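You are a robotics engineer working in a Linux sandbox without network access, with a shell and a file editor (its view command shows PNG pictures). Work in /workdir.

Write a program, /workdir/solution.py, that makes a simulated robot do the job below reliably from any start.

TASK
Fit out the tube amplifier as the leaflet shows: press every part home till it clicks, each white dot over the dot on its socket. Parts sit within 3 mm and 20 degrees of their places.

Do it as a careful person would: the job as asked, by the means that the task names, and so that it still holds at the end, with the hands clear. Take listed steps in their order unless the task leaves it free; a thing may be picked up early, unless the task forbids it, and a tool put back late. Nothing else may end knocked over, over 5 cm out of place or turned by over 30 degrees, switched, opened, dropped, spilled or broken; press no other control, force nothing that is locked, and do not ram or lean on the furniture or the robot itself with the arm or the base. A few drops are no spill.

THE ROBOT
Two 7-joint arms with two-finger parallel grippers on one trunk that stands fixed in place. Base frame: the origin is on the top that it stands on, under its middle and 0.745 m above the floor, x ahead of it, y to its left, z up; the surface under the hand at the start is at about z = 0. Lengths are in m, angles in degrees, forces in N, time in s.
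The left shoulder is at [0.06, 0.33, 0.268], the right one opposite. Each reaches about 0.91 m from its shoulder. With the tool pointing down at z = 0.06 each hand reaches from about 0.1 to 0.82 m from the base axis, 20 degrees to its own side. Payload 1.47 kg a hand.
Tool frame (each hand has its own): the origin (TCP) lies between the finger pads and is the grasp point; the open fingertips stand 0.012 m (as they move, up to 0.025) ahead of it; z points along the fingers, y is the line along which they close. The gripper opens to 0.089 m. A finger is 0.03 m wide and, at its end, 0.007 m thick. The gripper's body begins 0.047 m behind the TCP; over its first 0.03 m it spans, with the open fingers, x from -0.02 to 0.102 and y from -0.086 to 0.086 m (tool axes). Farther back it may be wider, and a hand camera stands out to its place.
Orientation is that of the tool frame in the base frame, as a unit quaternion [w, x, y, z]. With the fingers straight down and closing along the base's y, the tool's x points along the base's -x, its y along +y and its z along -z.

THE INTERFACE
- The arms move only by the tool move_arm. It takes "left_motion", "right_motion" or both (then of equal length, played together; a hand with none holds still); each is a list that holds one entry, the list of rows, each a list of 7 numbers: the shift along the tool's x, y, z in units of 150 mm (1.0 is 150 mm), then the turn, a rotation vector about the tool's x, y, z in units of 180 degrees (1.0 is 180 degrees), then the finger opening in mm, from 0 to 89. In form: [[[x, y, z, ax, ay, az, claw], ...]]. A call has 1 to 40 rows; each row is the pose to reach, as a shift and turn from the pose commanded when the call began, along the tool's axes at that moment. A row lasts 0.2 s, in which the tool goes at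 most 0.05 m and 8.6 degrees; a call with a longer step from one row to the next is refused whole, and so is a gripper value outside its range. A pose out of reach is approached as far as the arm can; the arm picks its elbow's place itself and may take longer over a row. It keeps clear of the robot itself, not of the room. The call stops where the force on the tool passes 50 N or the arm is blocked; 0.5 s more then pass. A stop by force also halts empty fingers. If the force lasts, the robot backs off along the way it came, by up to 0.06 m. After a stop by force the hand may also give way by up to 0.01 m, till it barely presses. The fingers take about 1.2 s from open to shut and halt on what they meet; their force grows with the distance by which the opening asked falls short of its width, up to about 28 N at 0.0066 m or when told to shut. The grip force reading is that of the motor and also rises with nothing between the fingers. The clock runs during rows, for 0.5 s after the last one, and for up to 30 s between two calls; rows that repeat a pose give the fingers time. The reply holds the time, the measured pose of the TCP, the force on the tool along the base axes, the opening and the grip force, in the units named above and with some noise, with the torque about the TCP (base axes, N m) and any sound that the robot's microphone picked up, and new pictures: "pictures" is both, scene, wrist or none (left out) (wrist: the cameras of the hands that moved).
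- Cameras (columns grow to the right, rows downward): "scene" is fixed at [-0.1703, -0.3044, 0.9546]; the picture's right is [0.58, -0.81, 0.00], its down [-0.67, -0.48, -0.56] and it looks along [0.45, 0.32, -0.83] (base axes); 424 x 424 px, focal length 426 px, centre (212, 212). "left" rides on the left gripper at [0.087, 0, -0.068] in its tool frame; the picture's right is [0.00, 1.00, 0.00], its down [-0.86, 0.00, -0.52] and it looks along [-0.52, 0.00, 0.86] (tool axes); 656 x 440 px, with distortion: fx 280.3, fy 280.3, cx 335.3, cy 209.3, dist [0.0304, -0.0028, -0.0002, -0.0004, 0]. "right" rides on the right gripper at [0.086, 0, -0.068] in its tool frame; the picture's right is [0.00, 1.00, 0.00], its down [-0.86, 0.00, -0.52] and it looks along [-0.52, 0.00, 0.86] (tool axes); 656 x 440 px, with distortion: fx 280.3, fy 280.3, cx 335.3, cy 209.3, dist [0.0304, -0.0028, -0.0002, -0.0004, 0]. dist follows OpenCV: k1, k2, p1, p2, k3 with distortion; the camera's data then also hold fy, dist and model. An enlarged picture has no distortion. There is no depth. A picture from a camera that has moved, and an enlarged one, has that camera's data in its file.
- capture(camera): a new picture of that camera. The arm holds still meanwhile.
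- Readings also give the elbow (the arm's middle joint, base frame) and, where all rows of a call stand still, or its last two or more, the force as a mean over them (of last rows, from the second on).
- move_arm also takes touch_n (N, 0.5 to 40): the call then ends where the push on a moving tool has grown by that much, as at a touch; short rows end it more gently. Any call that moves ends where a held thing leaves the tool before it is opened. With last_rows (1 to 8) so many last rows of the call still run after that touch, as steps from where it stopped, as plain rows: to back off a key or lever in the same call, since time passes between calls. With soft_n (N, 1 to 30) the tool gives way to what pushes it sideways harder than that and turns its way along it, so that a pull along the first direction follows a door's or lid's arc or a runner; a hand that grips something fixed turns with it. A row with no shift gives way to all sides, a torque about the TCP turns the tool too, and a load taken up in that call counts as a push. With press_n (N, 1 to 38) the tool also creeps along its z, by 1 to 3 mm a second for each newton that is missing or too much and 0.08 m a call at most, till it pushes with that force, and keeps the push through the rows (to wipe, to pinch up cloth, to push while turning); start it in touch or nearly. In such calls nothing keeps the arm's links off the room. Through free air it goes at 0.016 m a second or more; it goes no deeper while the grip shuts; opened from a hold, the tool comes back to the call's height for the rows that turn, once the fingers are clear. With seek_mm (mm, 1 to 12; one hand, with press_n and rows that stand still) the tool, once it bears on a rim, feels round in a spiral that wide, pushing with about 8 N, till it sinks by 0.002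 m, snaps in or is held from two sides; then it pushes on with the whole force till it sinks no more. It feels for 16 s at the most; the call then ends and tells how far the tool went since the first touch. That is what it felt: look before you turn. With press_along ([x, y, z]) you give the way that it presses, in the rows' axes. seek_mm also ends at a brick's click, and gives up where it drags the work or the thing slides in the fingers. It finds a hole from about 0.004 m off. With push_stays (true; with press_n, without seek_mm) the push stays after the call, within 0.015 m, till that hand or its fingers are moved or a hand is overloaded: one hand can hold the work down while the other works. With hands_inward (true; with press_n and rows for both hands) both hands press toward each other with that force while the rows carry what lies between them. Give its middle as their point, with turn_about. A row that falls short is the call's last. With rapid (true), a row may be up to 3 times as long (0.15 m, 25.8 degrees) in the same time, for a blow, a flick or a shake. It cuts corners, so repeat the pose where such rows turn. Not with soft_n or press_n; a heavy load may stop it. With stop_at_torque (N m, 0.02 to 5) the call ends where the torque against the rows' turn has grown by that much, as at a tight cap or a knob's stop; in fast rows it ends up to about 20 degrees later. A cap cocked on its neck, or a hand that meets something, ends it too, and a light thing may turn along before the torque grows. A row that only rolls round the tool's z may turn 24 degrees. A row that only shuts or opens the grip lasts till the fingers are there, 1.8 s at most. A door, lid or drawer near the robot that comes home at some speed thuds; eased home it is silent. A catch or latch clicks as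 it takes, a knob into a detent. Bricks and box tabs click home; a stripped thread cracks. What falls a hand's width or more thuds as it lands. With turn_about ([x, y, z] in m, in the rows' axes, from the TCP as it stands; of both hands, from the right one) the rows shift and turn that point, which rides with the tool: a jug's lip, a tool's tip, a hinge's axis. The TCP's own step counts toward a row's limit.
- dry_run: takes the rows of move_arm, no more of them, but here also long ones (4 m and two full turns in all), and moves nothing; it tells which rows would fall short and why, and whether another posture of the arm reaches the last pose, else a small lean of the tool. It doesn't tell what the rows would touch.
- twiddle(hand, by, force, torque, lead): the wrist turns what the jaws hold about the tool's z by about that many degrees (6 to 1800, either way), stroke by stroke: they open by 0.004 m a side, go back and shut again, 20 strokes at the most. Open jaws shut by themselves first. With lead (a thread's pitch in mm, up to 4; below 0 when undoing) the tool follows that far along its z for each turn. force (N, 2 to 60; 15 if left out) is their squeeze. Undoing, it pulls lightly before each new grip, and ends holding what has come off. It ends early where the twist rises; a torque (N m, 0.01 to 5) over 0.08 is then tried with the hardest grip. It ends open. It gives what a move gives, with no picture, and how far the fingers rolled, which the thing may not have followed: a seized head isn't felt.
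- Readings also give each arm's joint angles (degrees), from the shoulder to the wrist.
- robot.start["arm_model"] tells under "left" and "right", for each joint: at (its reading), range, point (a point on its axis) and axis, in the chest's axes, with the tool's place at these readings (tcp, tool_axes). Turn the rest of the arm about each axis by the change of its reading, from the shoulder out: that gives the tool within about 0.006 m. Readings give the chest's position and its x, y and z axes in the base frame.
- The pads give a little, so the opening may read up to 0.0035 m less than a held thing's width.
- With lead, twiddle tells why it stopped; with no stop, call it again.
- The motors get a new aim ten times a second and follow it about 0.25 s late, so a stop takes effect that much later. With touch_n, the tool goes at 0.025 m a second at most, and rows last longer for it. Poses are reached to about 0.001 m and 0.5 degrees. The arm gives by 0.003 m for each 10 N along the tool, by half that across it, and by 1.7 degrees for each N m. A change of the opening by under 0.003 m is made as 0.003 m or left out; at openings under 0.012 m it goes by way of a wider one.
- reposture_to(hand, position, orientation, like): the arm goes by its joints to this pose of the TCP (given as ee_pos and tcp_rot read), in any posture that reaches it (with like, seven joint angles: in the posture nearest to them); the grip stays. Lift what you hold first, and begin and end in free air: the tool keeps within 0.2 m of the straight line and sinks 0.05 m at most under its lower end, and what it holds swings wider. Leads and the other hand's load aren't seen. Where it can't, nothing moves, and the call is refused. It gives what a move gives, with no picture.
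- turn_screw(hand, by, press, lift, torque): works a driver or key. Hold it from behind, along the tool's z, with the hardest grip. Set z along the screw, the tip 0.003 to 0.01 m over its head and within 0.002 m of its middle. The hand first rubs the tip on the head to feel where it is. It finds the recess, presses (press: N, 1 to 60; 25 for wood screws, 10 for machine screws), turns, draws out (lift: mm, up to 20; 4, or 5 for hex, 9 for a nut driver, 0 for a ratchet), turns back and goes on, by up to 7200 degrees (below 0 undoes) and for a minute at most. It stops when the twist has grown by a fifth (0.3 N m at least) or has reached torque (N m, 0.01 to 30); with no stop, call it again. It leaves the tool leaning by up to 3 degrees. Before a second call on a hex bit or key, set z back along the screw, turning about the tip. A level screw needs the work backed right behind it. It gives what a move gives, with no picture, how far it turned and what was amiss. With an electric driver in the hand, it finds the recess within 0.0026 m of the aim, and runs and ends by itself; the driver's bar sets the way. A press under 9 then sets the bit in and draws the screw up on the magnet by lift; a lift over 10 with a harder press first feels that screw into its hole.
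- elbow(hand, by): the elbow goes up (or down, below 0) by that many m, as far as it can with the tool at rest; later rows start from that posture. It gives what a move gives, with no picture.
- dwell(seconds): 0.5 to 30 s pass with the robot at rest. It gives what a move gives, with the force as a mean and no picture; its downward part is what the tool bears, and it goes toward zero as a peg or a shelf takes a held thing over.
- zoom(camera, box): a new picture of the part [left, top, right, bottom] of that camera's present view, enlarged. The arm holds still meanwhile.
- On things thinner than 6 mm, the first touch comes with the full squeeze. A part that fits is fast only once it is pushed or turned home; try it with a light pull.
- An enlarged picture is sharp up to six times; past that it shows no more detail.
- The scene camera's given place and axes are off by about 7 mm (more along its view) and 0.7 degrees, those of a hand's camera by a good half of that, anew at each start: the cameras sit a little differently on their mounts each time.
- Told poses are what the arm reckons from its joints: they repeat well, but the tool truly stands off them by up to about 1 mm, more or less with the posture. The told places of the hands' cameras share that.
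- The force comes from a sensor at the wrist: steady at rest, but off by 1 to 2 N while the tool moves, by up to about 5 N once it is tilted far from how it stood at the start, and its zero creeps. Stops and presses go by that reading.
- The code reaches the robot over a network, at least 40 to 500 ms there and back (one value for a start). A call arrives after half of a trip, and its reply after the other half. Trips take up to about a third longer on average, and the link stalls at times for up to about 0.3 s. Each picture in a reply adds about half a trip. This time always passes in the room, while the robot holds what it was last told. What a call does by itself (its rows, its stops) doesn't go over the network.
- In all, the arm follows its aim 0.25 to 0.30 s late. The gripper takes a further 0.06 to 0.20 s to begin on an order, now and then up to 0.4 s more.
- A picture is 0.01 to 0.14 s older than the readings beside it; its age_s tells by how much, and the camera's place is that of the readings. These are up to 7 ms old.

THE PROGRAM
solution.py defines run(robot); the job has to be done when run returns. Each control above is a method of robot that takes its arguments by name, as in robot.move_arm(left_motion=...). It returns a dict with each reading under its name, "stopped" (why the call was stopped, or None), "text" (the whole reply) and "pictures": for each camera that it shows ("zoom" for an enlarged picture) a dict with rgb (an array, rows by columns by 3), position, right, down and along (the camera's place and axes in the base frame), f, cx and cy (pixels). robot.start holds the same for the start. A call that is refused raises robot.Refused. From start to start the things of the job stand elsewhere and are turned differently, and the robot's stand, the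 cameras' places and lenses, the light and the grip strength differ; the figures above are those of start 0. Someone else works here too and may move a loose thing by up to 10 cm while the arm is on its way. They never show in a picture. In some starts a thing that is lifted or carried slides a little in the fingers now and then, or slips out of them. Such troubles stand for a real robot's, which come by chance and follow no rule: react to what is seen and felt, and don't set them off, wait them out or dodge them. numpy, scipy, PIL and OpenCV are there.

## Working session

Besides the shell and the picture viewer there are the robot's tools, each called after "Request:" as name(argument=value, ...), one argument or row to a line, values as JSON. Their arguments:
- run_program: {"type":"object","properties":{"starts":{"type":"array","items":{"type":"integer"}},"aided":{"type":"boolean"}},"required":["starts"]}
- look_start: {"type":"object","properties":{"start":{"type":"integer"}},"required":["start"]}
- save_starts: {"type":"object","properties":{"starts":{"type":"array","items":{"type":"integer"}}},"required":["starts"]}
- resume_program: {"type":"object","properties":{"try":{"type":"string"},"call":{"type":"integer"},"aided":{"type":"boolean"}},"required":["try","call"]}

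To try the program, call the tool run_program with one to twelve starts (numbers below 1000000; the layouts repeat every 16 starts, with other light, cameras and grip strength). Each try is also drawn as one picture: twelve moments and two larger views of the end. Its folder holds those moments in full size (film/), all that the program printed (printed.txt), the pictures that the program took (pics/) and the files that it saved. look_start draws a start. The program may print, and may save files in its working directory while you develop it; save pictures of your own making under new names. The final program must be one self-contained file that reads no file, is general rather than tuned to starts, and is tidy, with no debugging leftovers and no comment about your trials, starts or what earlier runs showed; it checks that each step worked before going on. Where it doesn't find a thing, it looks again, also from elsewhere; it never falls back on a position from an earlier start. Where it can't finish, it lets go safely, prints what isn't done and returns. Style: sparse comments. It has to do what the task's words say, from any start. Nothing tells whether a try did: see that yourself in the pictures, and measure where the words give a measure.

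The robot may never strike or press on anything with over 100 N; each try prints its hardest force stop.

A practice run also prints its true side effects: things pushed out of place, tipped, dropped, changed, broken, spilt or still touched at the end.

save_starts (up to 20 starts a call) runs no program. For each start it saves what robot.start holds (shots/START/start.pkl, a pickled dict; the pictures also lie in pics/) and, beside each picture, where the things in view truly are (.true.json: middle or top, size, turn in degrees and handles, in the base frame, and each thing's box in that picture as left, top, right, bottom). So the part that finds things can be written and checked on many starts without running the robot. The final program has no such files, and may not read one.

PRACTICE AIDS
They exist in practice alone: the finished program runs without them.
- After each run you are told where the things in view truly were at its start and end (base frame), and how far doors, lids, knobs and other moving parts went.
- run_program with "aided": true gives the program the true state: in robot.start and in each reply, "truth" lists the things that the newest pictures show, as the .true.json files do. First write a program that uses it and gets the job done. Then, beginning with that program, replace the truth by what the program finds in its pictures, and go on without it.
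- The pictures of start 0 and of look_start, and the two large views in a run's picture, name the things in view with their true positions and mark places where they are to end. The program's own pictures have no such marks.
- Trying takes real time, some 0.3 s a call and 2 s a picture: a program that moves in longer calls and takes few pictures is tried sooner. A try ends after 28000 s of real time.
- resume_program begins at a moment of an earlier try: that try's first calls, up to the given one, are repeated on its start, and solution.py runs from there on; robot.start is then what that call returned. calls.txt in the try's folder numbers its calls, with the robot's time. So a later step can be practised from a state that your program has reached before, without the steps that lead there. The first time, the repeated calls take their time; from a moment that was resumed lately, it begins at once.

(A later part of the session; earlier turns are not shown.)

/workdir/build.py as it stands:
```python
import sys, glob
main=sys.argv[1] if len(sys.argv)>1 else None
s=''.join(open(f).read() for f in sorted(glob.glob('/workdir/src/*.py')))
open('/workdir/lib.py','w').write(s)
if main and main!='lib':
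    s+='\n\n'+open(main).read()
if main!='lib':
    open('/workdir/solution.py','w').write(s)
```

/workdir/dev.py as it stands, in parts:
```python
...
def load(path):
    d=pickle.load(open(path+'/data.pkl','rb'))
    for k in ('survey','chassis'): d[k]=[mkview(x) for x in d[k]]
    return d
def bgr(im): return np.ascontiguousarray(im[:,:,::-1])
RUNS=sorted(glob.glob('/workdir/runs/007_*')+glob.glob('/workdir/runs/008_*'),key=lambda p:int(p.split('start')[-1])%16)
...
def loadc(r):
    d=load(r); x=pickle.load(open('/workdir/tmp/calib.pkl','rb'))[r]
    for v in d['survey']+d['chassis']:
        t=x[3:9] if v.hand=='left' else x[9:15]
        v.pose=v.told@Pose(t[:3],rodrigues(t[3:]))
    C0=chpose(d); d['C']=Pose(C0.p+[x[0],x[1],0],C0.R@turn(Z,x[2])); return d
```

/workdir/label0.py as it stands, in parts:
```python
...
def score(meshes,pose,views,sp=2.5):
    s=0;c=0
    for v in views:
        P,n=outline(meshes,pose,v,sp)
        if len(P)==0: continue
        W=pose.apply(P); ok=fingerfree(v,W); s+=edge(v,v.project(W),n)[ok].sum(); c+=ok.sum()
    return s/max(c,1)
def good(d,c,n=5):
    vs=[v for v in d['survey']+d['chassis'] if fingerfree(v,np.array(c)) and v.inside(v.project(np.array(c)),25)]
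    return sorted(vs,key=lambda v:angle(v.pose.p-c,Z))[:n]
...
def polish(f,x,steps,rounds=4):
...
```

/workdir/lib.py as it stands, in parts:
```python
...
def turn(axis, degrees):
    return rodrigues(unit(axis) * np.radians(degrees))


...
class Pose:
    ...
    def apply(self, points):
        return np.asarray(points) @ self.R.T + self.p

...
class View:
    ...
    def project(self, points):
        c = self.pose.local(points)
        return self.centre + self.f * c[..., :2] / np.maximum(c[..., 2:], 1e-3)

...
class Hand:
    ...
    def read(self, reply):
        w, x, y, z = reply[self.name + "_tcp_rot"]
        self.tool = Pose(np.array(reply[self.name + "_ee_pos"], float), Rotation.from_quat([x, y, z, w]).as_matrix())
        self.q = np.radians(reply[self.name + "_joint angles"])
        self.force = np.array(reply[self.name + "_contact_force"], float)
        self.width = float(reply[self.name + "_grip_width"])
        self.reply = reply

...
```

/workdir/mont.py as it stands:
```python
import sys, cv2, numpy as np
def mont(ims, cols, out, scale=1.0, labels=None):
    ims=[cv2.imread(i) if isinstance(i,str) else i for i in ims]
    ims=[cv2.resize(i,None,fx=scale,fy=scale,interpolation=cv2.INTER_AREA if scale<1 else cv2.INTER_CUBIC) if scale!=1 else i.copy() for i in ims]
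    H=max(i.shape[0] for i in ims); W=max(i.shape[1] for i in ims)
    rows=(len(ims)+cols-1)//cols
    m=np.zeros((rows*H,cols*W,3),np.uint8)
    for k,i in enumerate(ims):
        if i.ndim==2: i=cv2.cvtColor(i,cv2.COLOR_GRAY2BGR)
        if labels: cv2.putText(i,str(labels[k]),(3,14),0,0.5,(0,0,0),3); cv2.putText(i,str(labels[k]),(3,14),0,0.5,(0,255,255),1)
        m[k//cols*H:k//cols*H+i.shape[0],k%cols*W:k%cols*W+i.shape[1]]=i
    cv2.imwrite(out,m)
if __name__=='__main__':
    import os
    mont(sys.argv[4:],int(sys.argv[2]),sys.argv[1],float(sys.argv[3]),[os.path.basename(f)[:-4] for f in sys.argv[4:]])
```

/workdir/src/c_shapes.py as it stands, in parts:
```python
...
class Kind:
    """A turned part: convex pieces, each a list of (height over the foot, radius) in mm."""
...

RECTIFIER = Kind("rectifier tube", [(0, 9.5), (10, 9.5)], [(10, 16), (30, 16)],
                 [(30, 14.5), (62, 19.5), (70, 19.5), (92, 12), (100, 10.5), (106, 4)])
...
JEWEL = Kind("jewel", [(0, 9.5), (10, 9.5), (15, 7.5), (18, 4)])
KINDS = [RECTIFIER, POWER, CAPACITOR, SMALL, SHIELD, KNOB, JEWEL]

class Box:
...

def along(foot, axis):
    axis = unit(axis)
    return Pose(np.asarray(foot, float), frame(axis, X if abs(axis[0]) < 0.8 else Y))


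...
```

View /workdir/tmp/m.png

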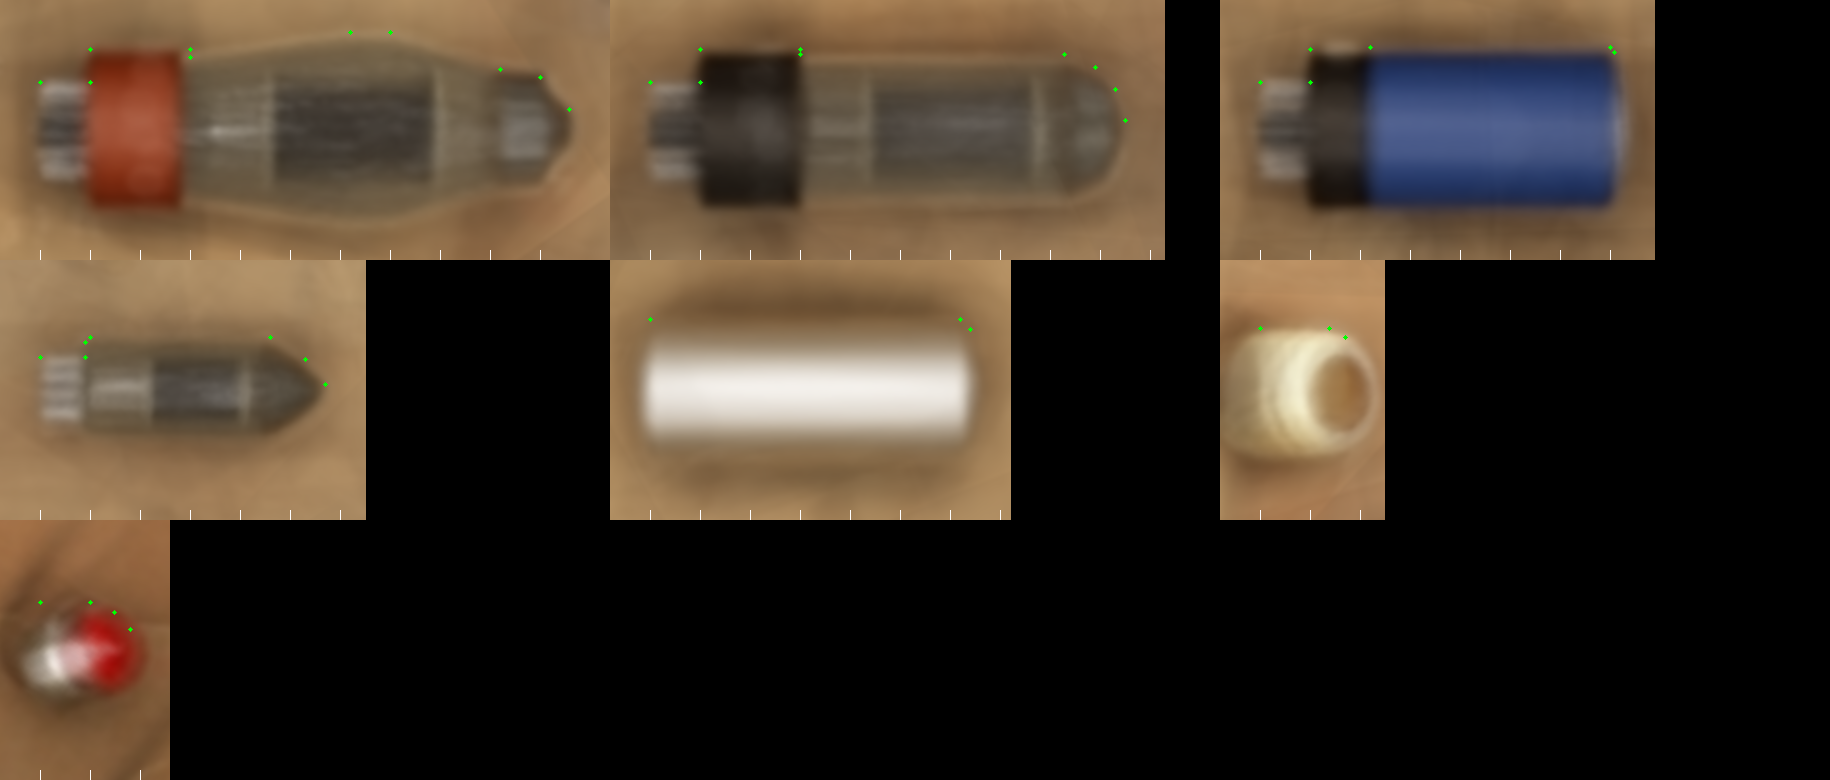

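```bash
cd /workdir; python3 - <<'EOF'
s=open('src/c_shapes.py').read()
a=s.index('RECTIFIER = Kind'); b=s.index('KINDS = [')
s=s[:a]+'''RECTIFIER = Kind("rectifier tube", [(0, 9.3), (10, 9.3)], [(10, 15.5), (28, 15.5)],
                 [(28, 14), (60, 19), (65, 19.4), (70, 19), (89, 12.3)], [(89, 12.3), (100, 10.5), (106, 3.5)])
POWER = Kind("power tube", [(0, 9.3), (10, 9.3)], [(10, 15.5), (30, 15.5)],
             [(30, 14.2), (83, 14.2), (89, 11.7), (93, 7.2), (95, 2)])
CAPACITOR = Kind("capacitor", [(0, 9.3), (10, 9.3)], [(10, 15.5), (22, 16), (69.5, 16), (71, 14.5)])
SMALL = Kind("small tube", [(0, 6.7), (8.5, 6.7)], [(8.5, 9.3), (10, 10.4), (45.5, 10.4), (53, 5.5), (57, 1)])
SHIELD = Kind("shield", [(0, 14), (62, 14), (64, 12)])
KNOB = Kind("knob", [(0, 12.3), (14, 12.3), (17, 10.5)])
JEWEL = Kind("jewel", [(0, 9.5), (10, 9.5), (15, 7.3), (18, 4)])
'''+s[b:]
s=s.replace('''

def along(''','''

LEAN = turn(X, -28)
BOARD = Box([0, 0, 0.005], [0.135, 0.14, 0.005])
RACKS = {1: [Box([0, 0.085, 0.016], [0.124, 0.023, 0.006]), Box([0, 0, 0.016], [0.11, 0.023, 0.006])],
         -1: [Box([0, 0.085, 0.016], [0.105, 0.018, 0.006])]}
SHEET = Box(np.array([0, -0.0965, 0]) + LEAN @ [0, 0.001, 0.15], [0.21, 0.001, 0.15], LEAN)
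STAND = [Box([0, 0, 0.001], [0.21, 0.0965, 0.001])]
DECK = Box([0, 0, 0.021], [0.135, 0.105, 0.021])
COILS = [Box([x, 0.072, 0.021 + top / 2], [half, deep, top / 2 - 0.021])
         for x, half, deep, top in ((-0.093, 0.031, 0.016, 0.105), (0, 0.038, 0.017, 0.117), (0.093, 0.031, 0.016, 0.105))]


def along(''',1)
open('src/c_shapes.py','w').write(s)
EOF
python3 build.py lib
export OMP_NUM_THREADS=1 OPENBLAS_NUM_THREADS=1; (python3 label0.py 0 1 2 3 4 5 6 7 & python3 label0.py 8 9 10 11 12 13 14 15; wait)
cat > tmp/static.py <<'EOF'
import sys; sys.path.insert(0,'/workdir')
from label0 import *
def PP(x): return Pose(np.array([x[0],x[1],0]),turn(Z,x[2]))
def mosaic(d,z,fn,res=.002):
    acc=[]
    for v in d['survey']:
        img=fn(v).astype(np.float32); img[250:]=np.nan; img[:2]=np.nan; img[:,:2]=np.nan; img[:,-2:]=np.nan
        xs=np.arange(-.8,.6,res); ys=np.arange(.7,0.0,-res)
        g=np.stack([*np.meshgrid(xs,ys),np.full((len(ys),len(xs)),z)],-1)
        u=v.project(PP([0,0,-90]).apply(g)).astype(np.float32)
        acc.append(cv2.remap(img,u[...,0],u[...,1],cv2.INTER_LINEAR,borderValue=(np.nan,)*3))
    return np.nan_to_num(np.nanmedian(acc,0))
def lg(v): return np.log(v.rgb.astype(np.float32)+8)
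if __name__=='__main__':
  import warnings; warnings.simplefilter('ignore')
  for k in range(16):
    d=loadc(RUNS[k]); out={}
    l=mosaic(d,.01,lg); g=l[...,1]-(l[...,0]+l[...,2])/2; w=l[...,0]-l[...,2]
    m=((g>.035)&(w>.3)&(l.mean(-1)>4.5)).astype(np.float32)
    S=cv2.boxFilter(m,-1,(135,140))
    for side in (1,-1):
        Q=S.copy(); ycol=.8-np.arange(Q.shape[1])*.002; Q[:,(ycol-d['C'].p[1])*side<.15]=0
        i,j=np.unravel_index(Q.argmax(),Q.shape); x0=[.7-i*.002,ycol[j],-90]
        vs=good(d,[x0[0],x0[1],0.01],4)
        f=lambda x:sum(score([b.corners],PP(x),vs,6) for b in [BOARD]+RACKS[side])
        c=[(f([x0[0]+a,x0[1]+b,-90+t]),[x0[0]+a,x0[1]+b,-90+t]) for a in (-.006,-.003,0,.003,.006) for b in(-.006,-.003,0,.003,.006) for t in (-2,0,2)]
        x,b=polish(f,max(c)[1],[.002,.002,1]); out[side]=x
    white=((w<.3)&(l.mean(-1)>5.1)).astype(np.float32); white[int((.7-.435)/.002):]=0
    xb=out[1][0]+.26
    row=white[int((.7-(xb-.0965+.02))/.002):int((.7-(xb-.0965+.008))/.002)].mean(0); j=np.convolve(row-.3,np.ones(212),'same').argmax()
    vs=[d['survey'][i] for i in (1,2,3,4,12,13)]
    f=lambda x:score([SHEET.corners],PP(x),vs,6)
    c=[(f([xb+a,.8-j*.002+b,-90+t]),[xb+a,.8-j*.002+b,-90+t]) for a in np.arange(-.009,.012,.003) for b in np.arange(-.009,.01,.003) for t in (-1,0,1)]
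    out['leaf'],b=polish(f,max(c)[1],[.002,.002,1])
    print(k,out[1],out[-1],out['leaf'],round(b,2))
    pickle.dump(out,open(f'tmp/stat{k}.pkl','wb'))
EOF
python3 tmp/static.py
cat >> dev.py <<'EOF'
def PP(x): return Pose(np.array([x[0],x[1],0]),turn(Z,x[2]))
def wire(im,v,pose,box,col=(0,255,0)):
    u=v.project(pose.apply(box.corners))
    for i in range(8):
        for b in (1,2,4):
            if not i&b: cv2.line(im,tuple((u[i]*16).astype(int).tolist()),tuple((u[i|b]*16).astype(int).tolist()),col,1,cv2.LINE_AA,4)
EOF
python3 - <<'EOF'
from dev import *
ims=[]
for k,key,i in [(2,'survey',3),(2,'survey',11),(2,'survey',1),(3,'chassis',2),(3,'chassis',1),(3,'survey',13)]:
    d=loadc(RUNS[k]); st=pickle.load(open(f'tmp/stat{k}.pkl','rb')); v=d[key][i]; im=bgr(v.rgb); im=(255*(im/255)**.6).astype(np.uint8)
    for b in [SHEET]+STAND: wire(im,v,PP(st['leaf']),b)
    for s in (1,-1):
        for b in [BOARD]+RACKS[s]: wire(im,v,PP(st[s]),b,(255,0,0))
    for b in [DECK]+COILS: wire(im,v,d['C'],b,(0,0,255))
    ims.append(im)
mont(ims,3,'tmp/m.png')
EOF
```

```text
0 [  0.3347   0.454  -89.875 ] [  0.3345  -0.155  -90.    ] [  0.593   0.18  -91.   ] 0.97
1 [  0.3352   0.5588 -90.625 ] [  0.309  -0.584 -89.375] [  0.5935   0.1513 -90.125 ] 0.94
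2 [  0.3347   0.274  -88.125 ] [  0.3355  -0.3532 -90.375 ] [  0.5947  -0.0505 -90.25  ] 0.97
3 [  0.336    0.4047 -89.75  ] [  0.338   -0.2215 -87.875 ] [  0.5962   0.101  -90.    ] 0.96
4 [  0.2785   0.403  -92.    ] [  0.2862  -0.2045 -89.875 ] [  0.5447   0.0997 -90.    ] 0.96
5 [  0.3232   0.4537 -91.5   ] [  0.48    -0.5835 -90.    ] [  0.5953   0.152  -89.625 ] 0.98
6 [  0.276   0.364 -93.   ] [  0.335  -0.255 -89.75 ] [  0.5335   0.7995 -90.    ] 0.44
7 [  0.5525   0.797  -88.5   ] [  0.286  -0.307 -90.   ] [  0.8215   0.809  -89.    ] 0.0
8 [  0.2847   0.2603 -92.125 ] [  0.288   -0.3537 -89.75  ] [  0.5443  -0.0492 -90.    ] 0.99
9 [  0.3342   0.4545 -90.    ] [  0.2992  -0.5868 -90.    ] [  0.5935   0.1498 -90.125 ] 0.98
10 [  0.286    0.3063 -90.125 ] [  0.5552  -0.5188 -90.25  ] [  0.545   -0.0005 -90.5   ] 0.96
11 [  0.285    0.4055 -90.25  ] [  0.706  -0.59  -88.   ] [  0.552    0.1077 -89.    ] 0.94
12 [  0.285   0.405 -90.   ] [  0.2835  -0.2047 -89.875 ] [  0.5522   0.0983 -89.    ] 0.97
13 [  0.3335   0.404  -90.    ] [  0.3352  -0.2105 -90.125 ] [  0.6032   0.1072 -90.625 ] 0.96
14 [  0.3347   0.356  -90.25  ] [  0.3365  -0.2527 -90.    ] [  0.6028   0.0333 -89.25  ] 0.96
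15 [  0.3352   0.2555 -90.375 ] [  0.3332  -0.3545 -90.375 ] [  0.5933  -0.052  -90.5   ] 0.98
```

View /workdir/tmp/m.png

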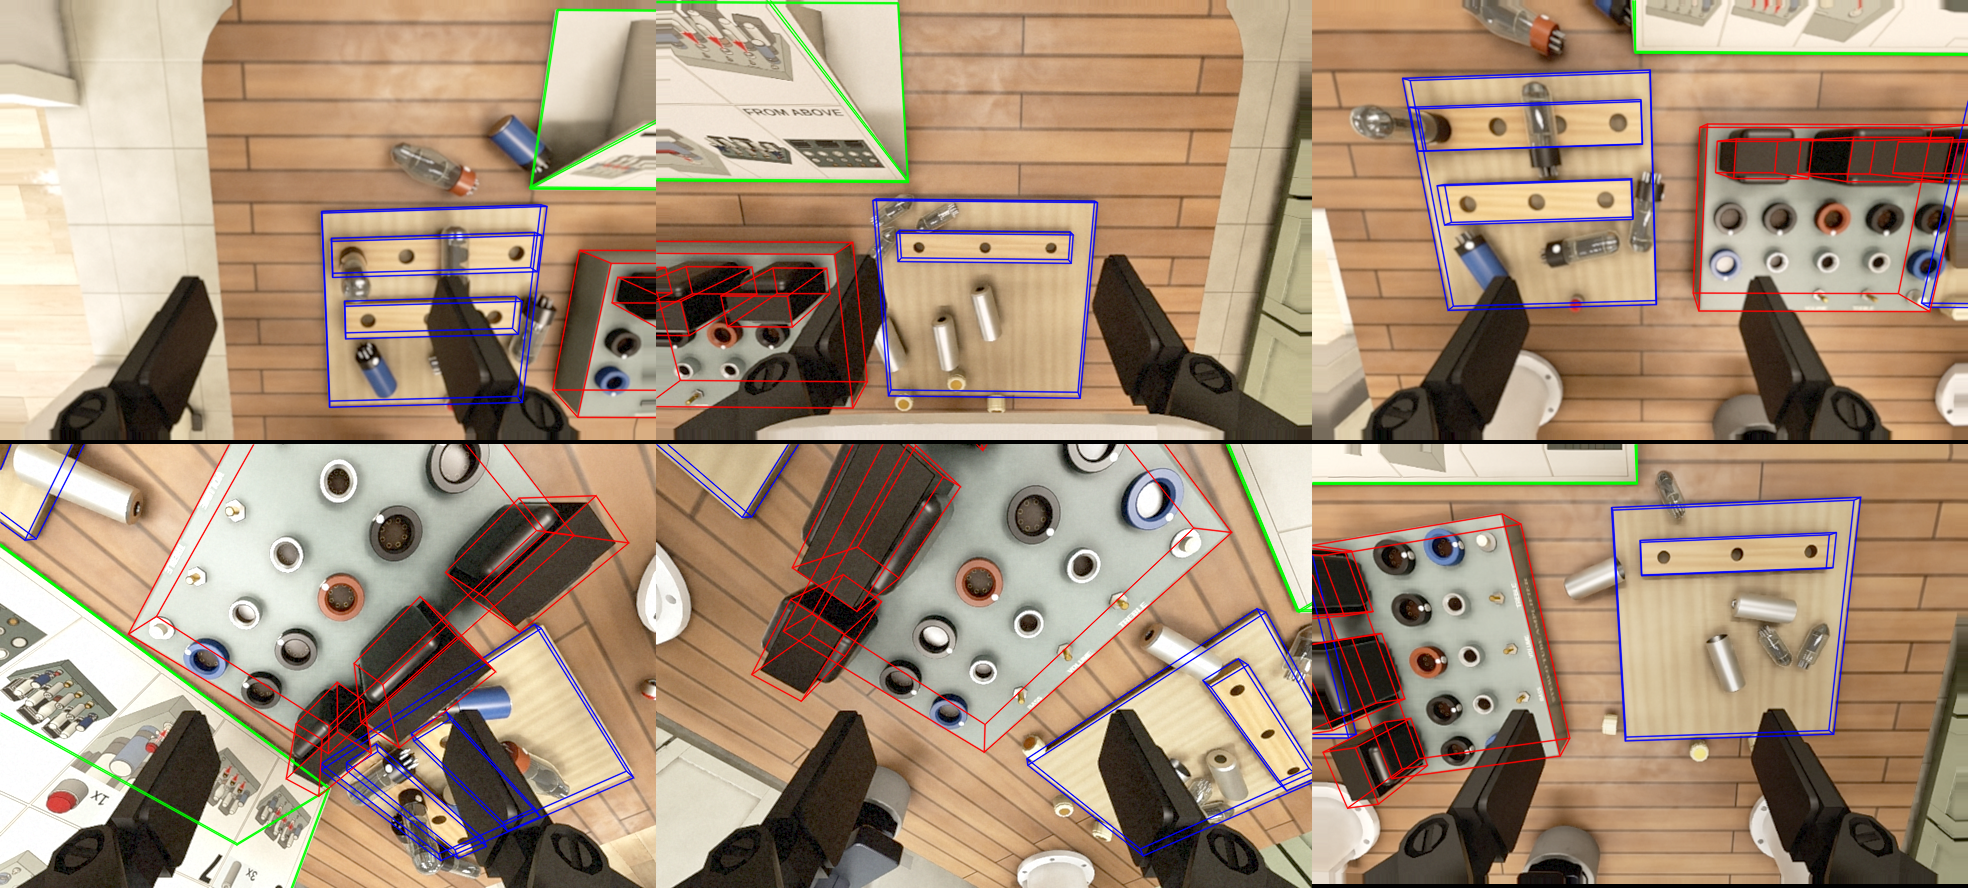

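```bash
cd /workdir && ls -la . src exp tmp runs | head -150
```

```text
.:
total 92
drwxr-xr-x  9 agent agent  4096 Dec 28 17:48 .
drwxr-xr-x 22 root  root   4096 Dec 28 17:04 ..
-rw-r--r--  1 agent agent   293 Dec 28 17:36 build.py
-rw-r--r--  1 agent agent  1693 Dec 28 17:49 dev.py
drwxr-xr-x  2 agent agent  4096 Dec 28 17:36 exp
-rw-r--r--  1 agent agent  2634 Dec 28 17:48 label0.py
-rw-r--r--  1 agent agent 17690 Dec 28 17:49 lib.py
-rw-r--r--  1 agent agent   909 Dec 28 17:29 mont.py
drwxr-xr-x  2 agent agent  4096 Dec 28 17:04 pics
drwxr-xr-x 23 agent agent  4096 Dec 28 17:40 runs
drwxr-xr-x 38 agent agent  4096 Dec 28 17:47 shots
-rw-r--r--  1 agent agent 14528 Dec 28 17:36 solution.py
drwxr-xr-x  2 agent agent  4096 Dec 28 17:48 src
drwxr-xr-x  3 agent agent  4096 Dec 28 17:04 start0
drwxr-xr-x  2 agent agent  4096 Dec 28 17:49 tmp

exp:
total 12
drwxr-xr-x 2 agent agent 4096 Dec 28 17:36 .
drwxr-xr-x 9 agent agent 4096 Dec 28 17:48 ..
-rw-r--r-- 1 agent agent 1680 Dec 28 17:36 collect.py

runs:
total 92
drwxr-xr-x 23 agent agent 4096 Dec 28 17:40 .
drwxr-xr-x  9 agent agent 4096 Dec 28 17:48 ..
drwxr-xr-x  3 agent agent 4096 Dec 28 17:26 002_start1
drwxr-xr-x  4 agent agent 4096 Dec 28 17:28 003_start1
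drwxr-xr-x  4 agent agent 4096 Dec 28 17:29 004_start1
drwxr-xr-x  4 agent agent 4096 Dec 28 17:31 005_start1
drwxr-xr-x  4 agent agent 4096 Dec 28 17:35 006_start1
drwxr-xr-x  4 agent agent 4096 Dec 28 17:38 007_start0
drwxr-xr-x  4 agent agent 4096 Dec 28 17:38 007_start3
drwxr-xr-x  4 agent agent 4096 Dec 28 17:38 007_start6
drwxr-xr-x  4 agent agent 4096 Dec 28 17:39 007_start8
drwxr-xr-x  4 agent agent 4096 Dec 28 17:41 008_start17
drwxr-xr-x  4 agent agent 4096 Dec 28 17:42 008_start18
drwxr-xr-x  4 agent agent 4096 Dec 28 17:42 008_start20
drwxr-xr-x  4 agent agent 4096 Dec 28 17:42 008_start21
drwxr-xr-x  4 agent agent 4096 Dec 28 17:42 008_start23
drwxr-xr-x  4 agent agent 4096 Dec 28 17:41 008_start25
drwxr-xr-x  4 agent agent 4096 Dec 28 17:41 008_start26
drwxr-xr-x  4 agent agent 4096 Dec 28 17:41 008_start27
drwxr-xr-x  4 agent agent 4096 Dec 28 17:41 008_start28
drwxr-xr-x  4 agent agent 4096 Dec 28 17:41 008_start29
drwxr-xr-x  4 agent agent 4096 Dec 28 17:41 008_start30
drwxr-xr-x  4 agent agent 4096 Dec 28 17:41 008_start31

src:
total 32
drwxr-xr-x 2 agent agent  4096 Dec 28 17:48 .
drwxr-xr-x 9 agent agent  4096 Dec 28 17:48 ..
-rw-r--r-- 1 agent agent  2466 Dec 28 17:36 a_base.py
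-rw-r--r-- 1 agent agent 10380 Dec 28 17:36 b_arm.py
-rw-r--r-- 1 agent agent  4844 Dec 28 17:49 c_shapes.py

tmp:
total 25972
drwxr-xr-x 2 agent agent    4096 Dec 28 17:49 .
drwxr-xr-x 9 agent agent    4096 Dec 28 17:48 ..
-rw-r--r-- 1 agent agent    3099 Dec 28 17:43 ba.py
-rw-r--r-- 1 agent agent    2966 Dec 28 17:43 calib.pkl
-rw-r--r-- 1 agent agent     594 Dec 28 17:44 extra.py
-rw-r--r-- 1 agent agent    2815 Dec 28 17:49 lab0.pkl
-rw-r--r-- 1 agent agent    2815 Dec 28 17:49 lab1.pkl
-rw-r--r-- 1 agent agent    2981 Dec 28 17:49 lab10.pkl
-rw-r--r-- 1 agent agent    2815 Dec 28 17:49 lab11.pkl
-rw-r--r-- 1 agent agent    2649 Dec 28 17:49 lab12.pkl
-rw-r--r-- 1 agent agent    2649 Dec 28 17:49 lab13.pkl
-rw-r--r-- 1 agent agent    2649 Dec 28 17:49 lab14.pkl
-rw-r--r-- 1 agent agent    2649 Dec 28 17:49 lab15.pkl
-rw-r--r-- 1 agent agent    2815 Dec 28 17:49 lab2.pkl
-rw-r--r-- 1 agent agent    2815 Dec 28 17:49 lab3.pkl
-rw-r--r-- 1 agent agent    2981 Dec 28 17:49 lab4.pkl
-rw-r--r-- 1 agent agent    2649 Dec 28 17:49 lab5.pkl
-rw-r--r-- 1 agent agent    2815 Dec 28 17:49 lab6.pkl
-rw-r--r-- 1 agent agent    2981 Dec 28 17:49 lab7.pkl
-rw-r--r-- 1 agent agent    2815 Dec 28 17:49 lab8.pkl
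-rw-r--r-- 1 agent agent    2981 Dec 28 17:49 lab9.pkl
-rw-r--r-- 1 agent agent   13782 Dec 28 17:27 layouts.txt
-rw-r--r-- 1 agent agent 2887965 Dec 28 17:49 m.png
-rw-r--r-- 1 agent agent 3336490 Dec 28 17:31 m2.png
-rw-r--r-- 1 agent agent 2026053 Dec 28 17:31 m3.png
-rw-r--r-- 1 agent agent    1164 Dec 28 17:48 meanimg.py
-rw-r--r-- 1 agent agent 4620625 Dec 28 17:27 sc0.png
-rw-r--r-- 1 agent agent 4504598 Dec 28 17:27 sc1.png
-rw-r--r-- 1 agent agent 4494924 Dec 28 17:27 sc2.png
-rw-r--r-- 1 agent agent 4484653 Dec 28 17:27 sc3.png
-rw-r--r-- 1 agent agent     298 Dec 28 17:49 stat0.pkl
-rw-r--r-- 1 agent agent     298 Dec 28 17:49 stat1.pkl
-rw-r--r-- 1 agent agent     298 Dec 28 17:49 stat10.pkl
-rw-r--r-- 1 agent agent     298 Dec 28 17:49 stat11.pkl
-rw-r--r-- 1 agent agent     298 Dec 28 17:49 stat12.pkl
-rw-r--r-- 1 agent agent     298 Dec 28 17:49 stat13.pkl
-rw-r--r-- 1 agent agent     298 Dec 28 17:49 stat14.pkl
-rw-r--r-- 1 agent agent     298 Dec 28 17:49 stat15.pkl
-rw-r--r-- 1 agent agent     298 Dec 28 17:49 stat2.pkl
-rw-r--r-- 1 agent agent     298 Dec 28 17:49 stat3.pkl
-rw-r--r-- 1 agent agent     298 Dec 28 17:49 stat4.pkl
-rw-r--r-- 1 agent agent     298 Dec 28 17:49 stat5.pkl
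-rw-r--r-- 1 agent agent     298 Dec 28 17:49 stat6.pkl
-rw-r--r-- 1 agent agent     298 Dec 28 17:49 stat7.pkl
-rw-r--r-- 1 agent agent     298 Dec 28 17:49 stat8.pkl
-rw-r--r-- 1 agent agent     298 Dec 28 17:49 stat9.pkl
-rw-r--r-- 1 agent agent    2162 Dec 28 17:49 static.py
-rw-r--r-- 1 agent agent   43679 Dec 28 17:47 truth.pkl
-rw-r--r-- 1 agent agent     841 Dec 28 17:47 truthall.py
```

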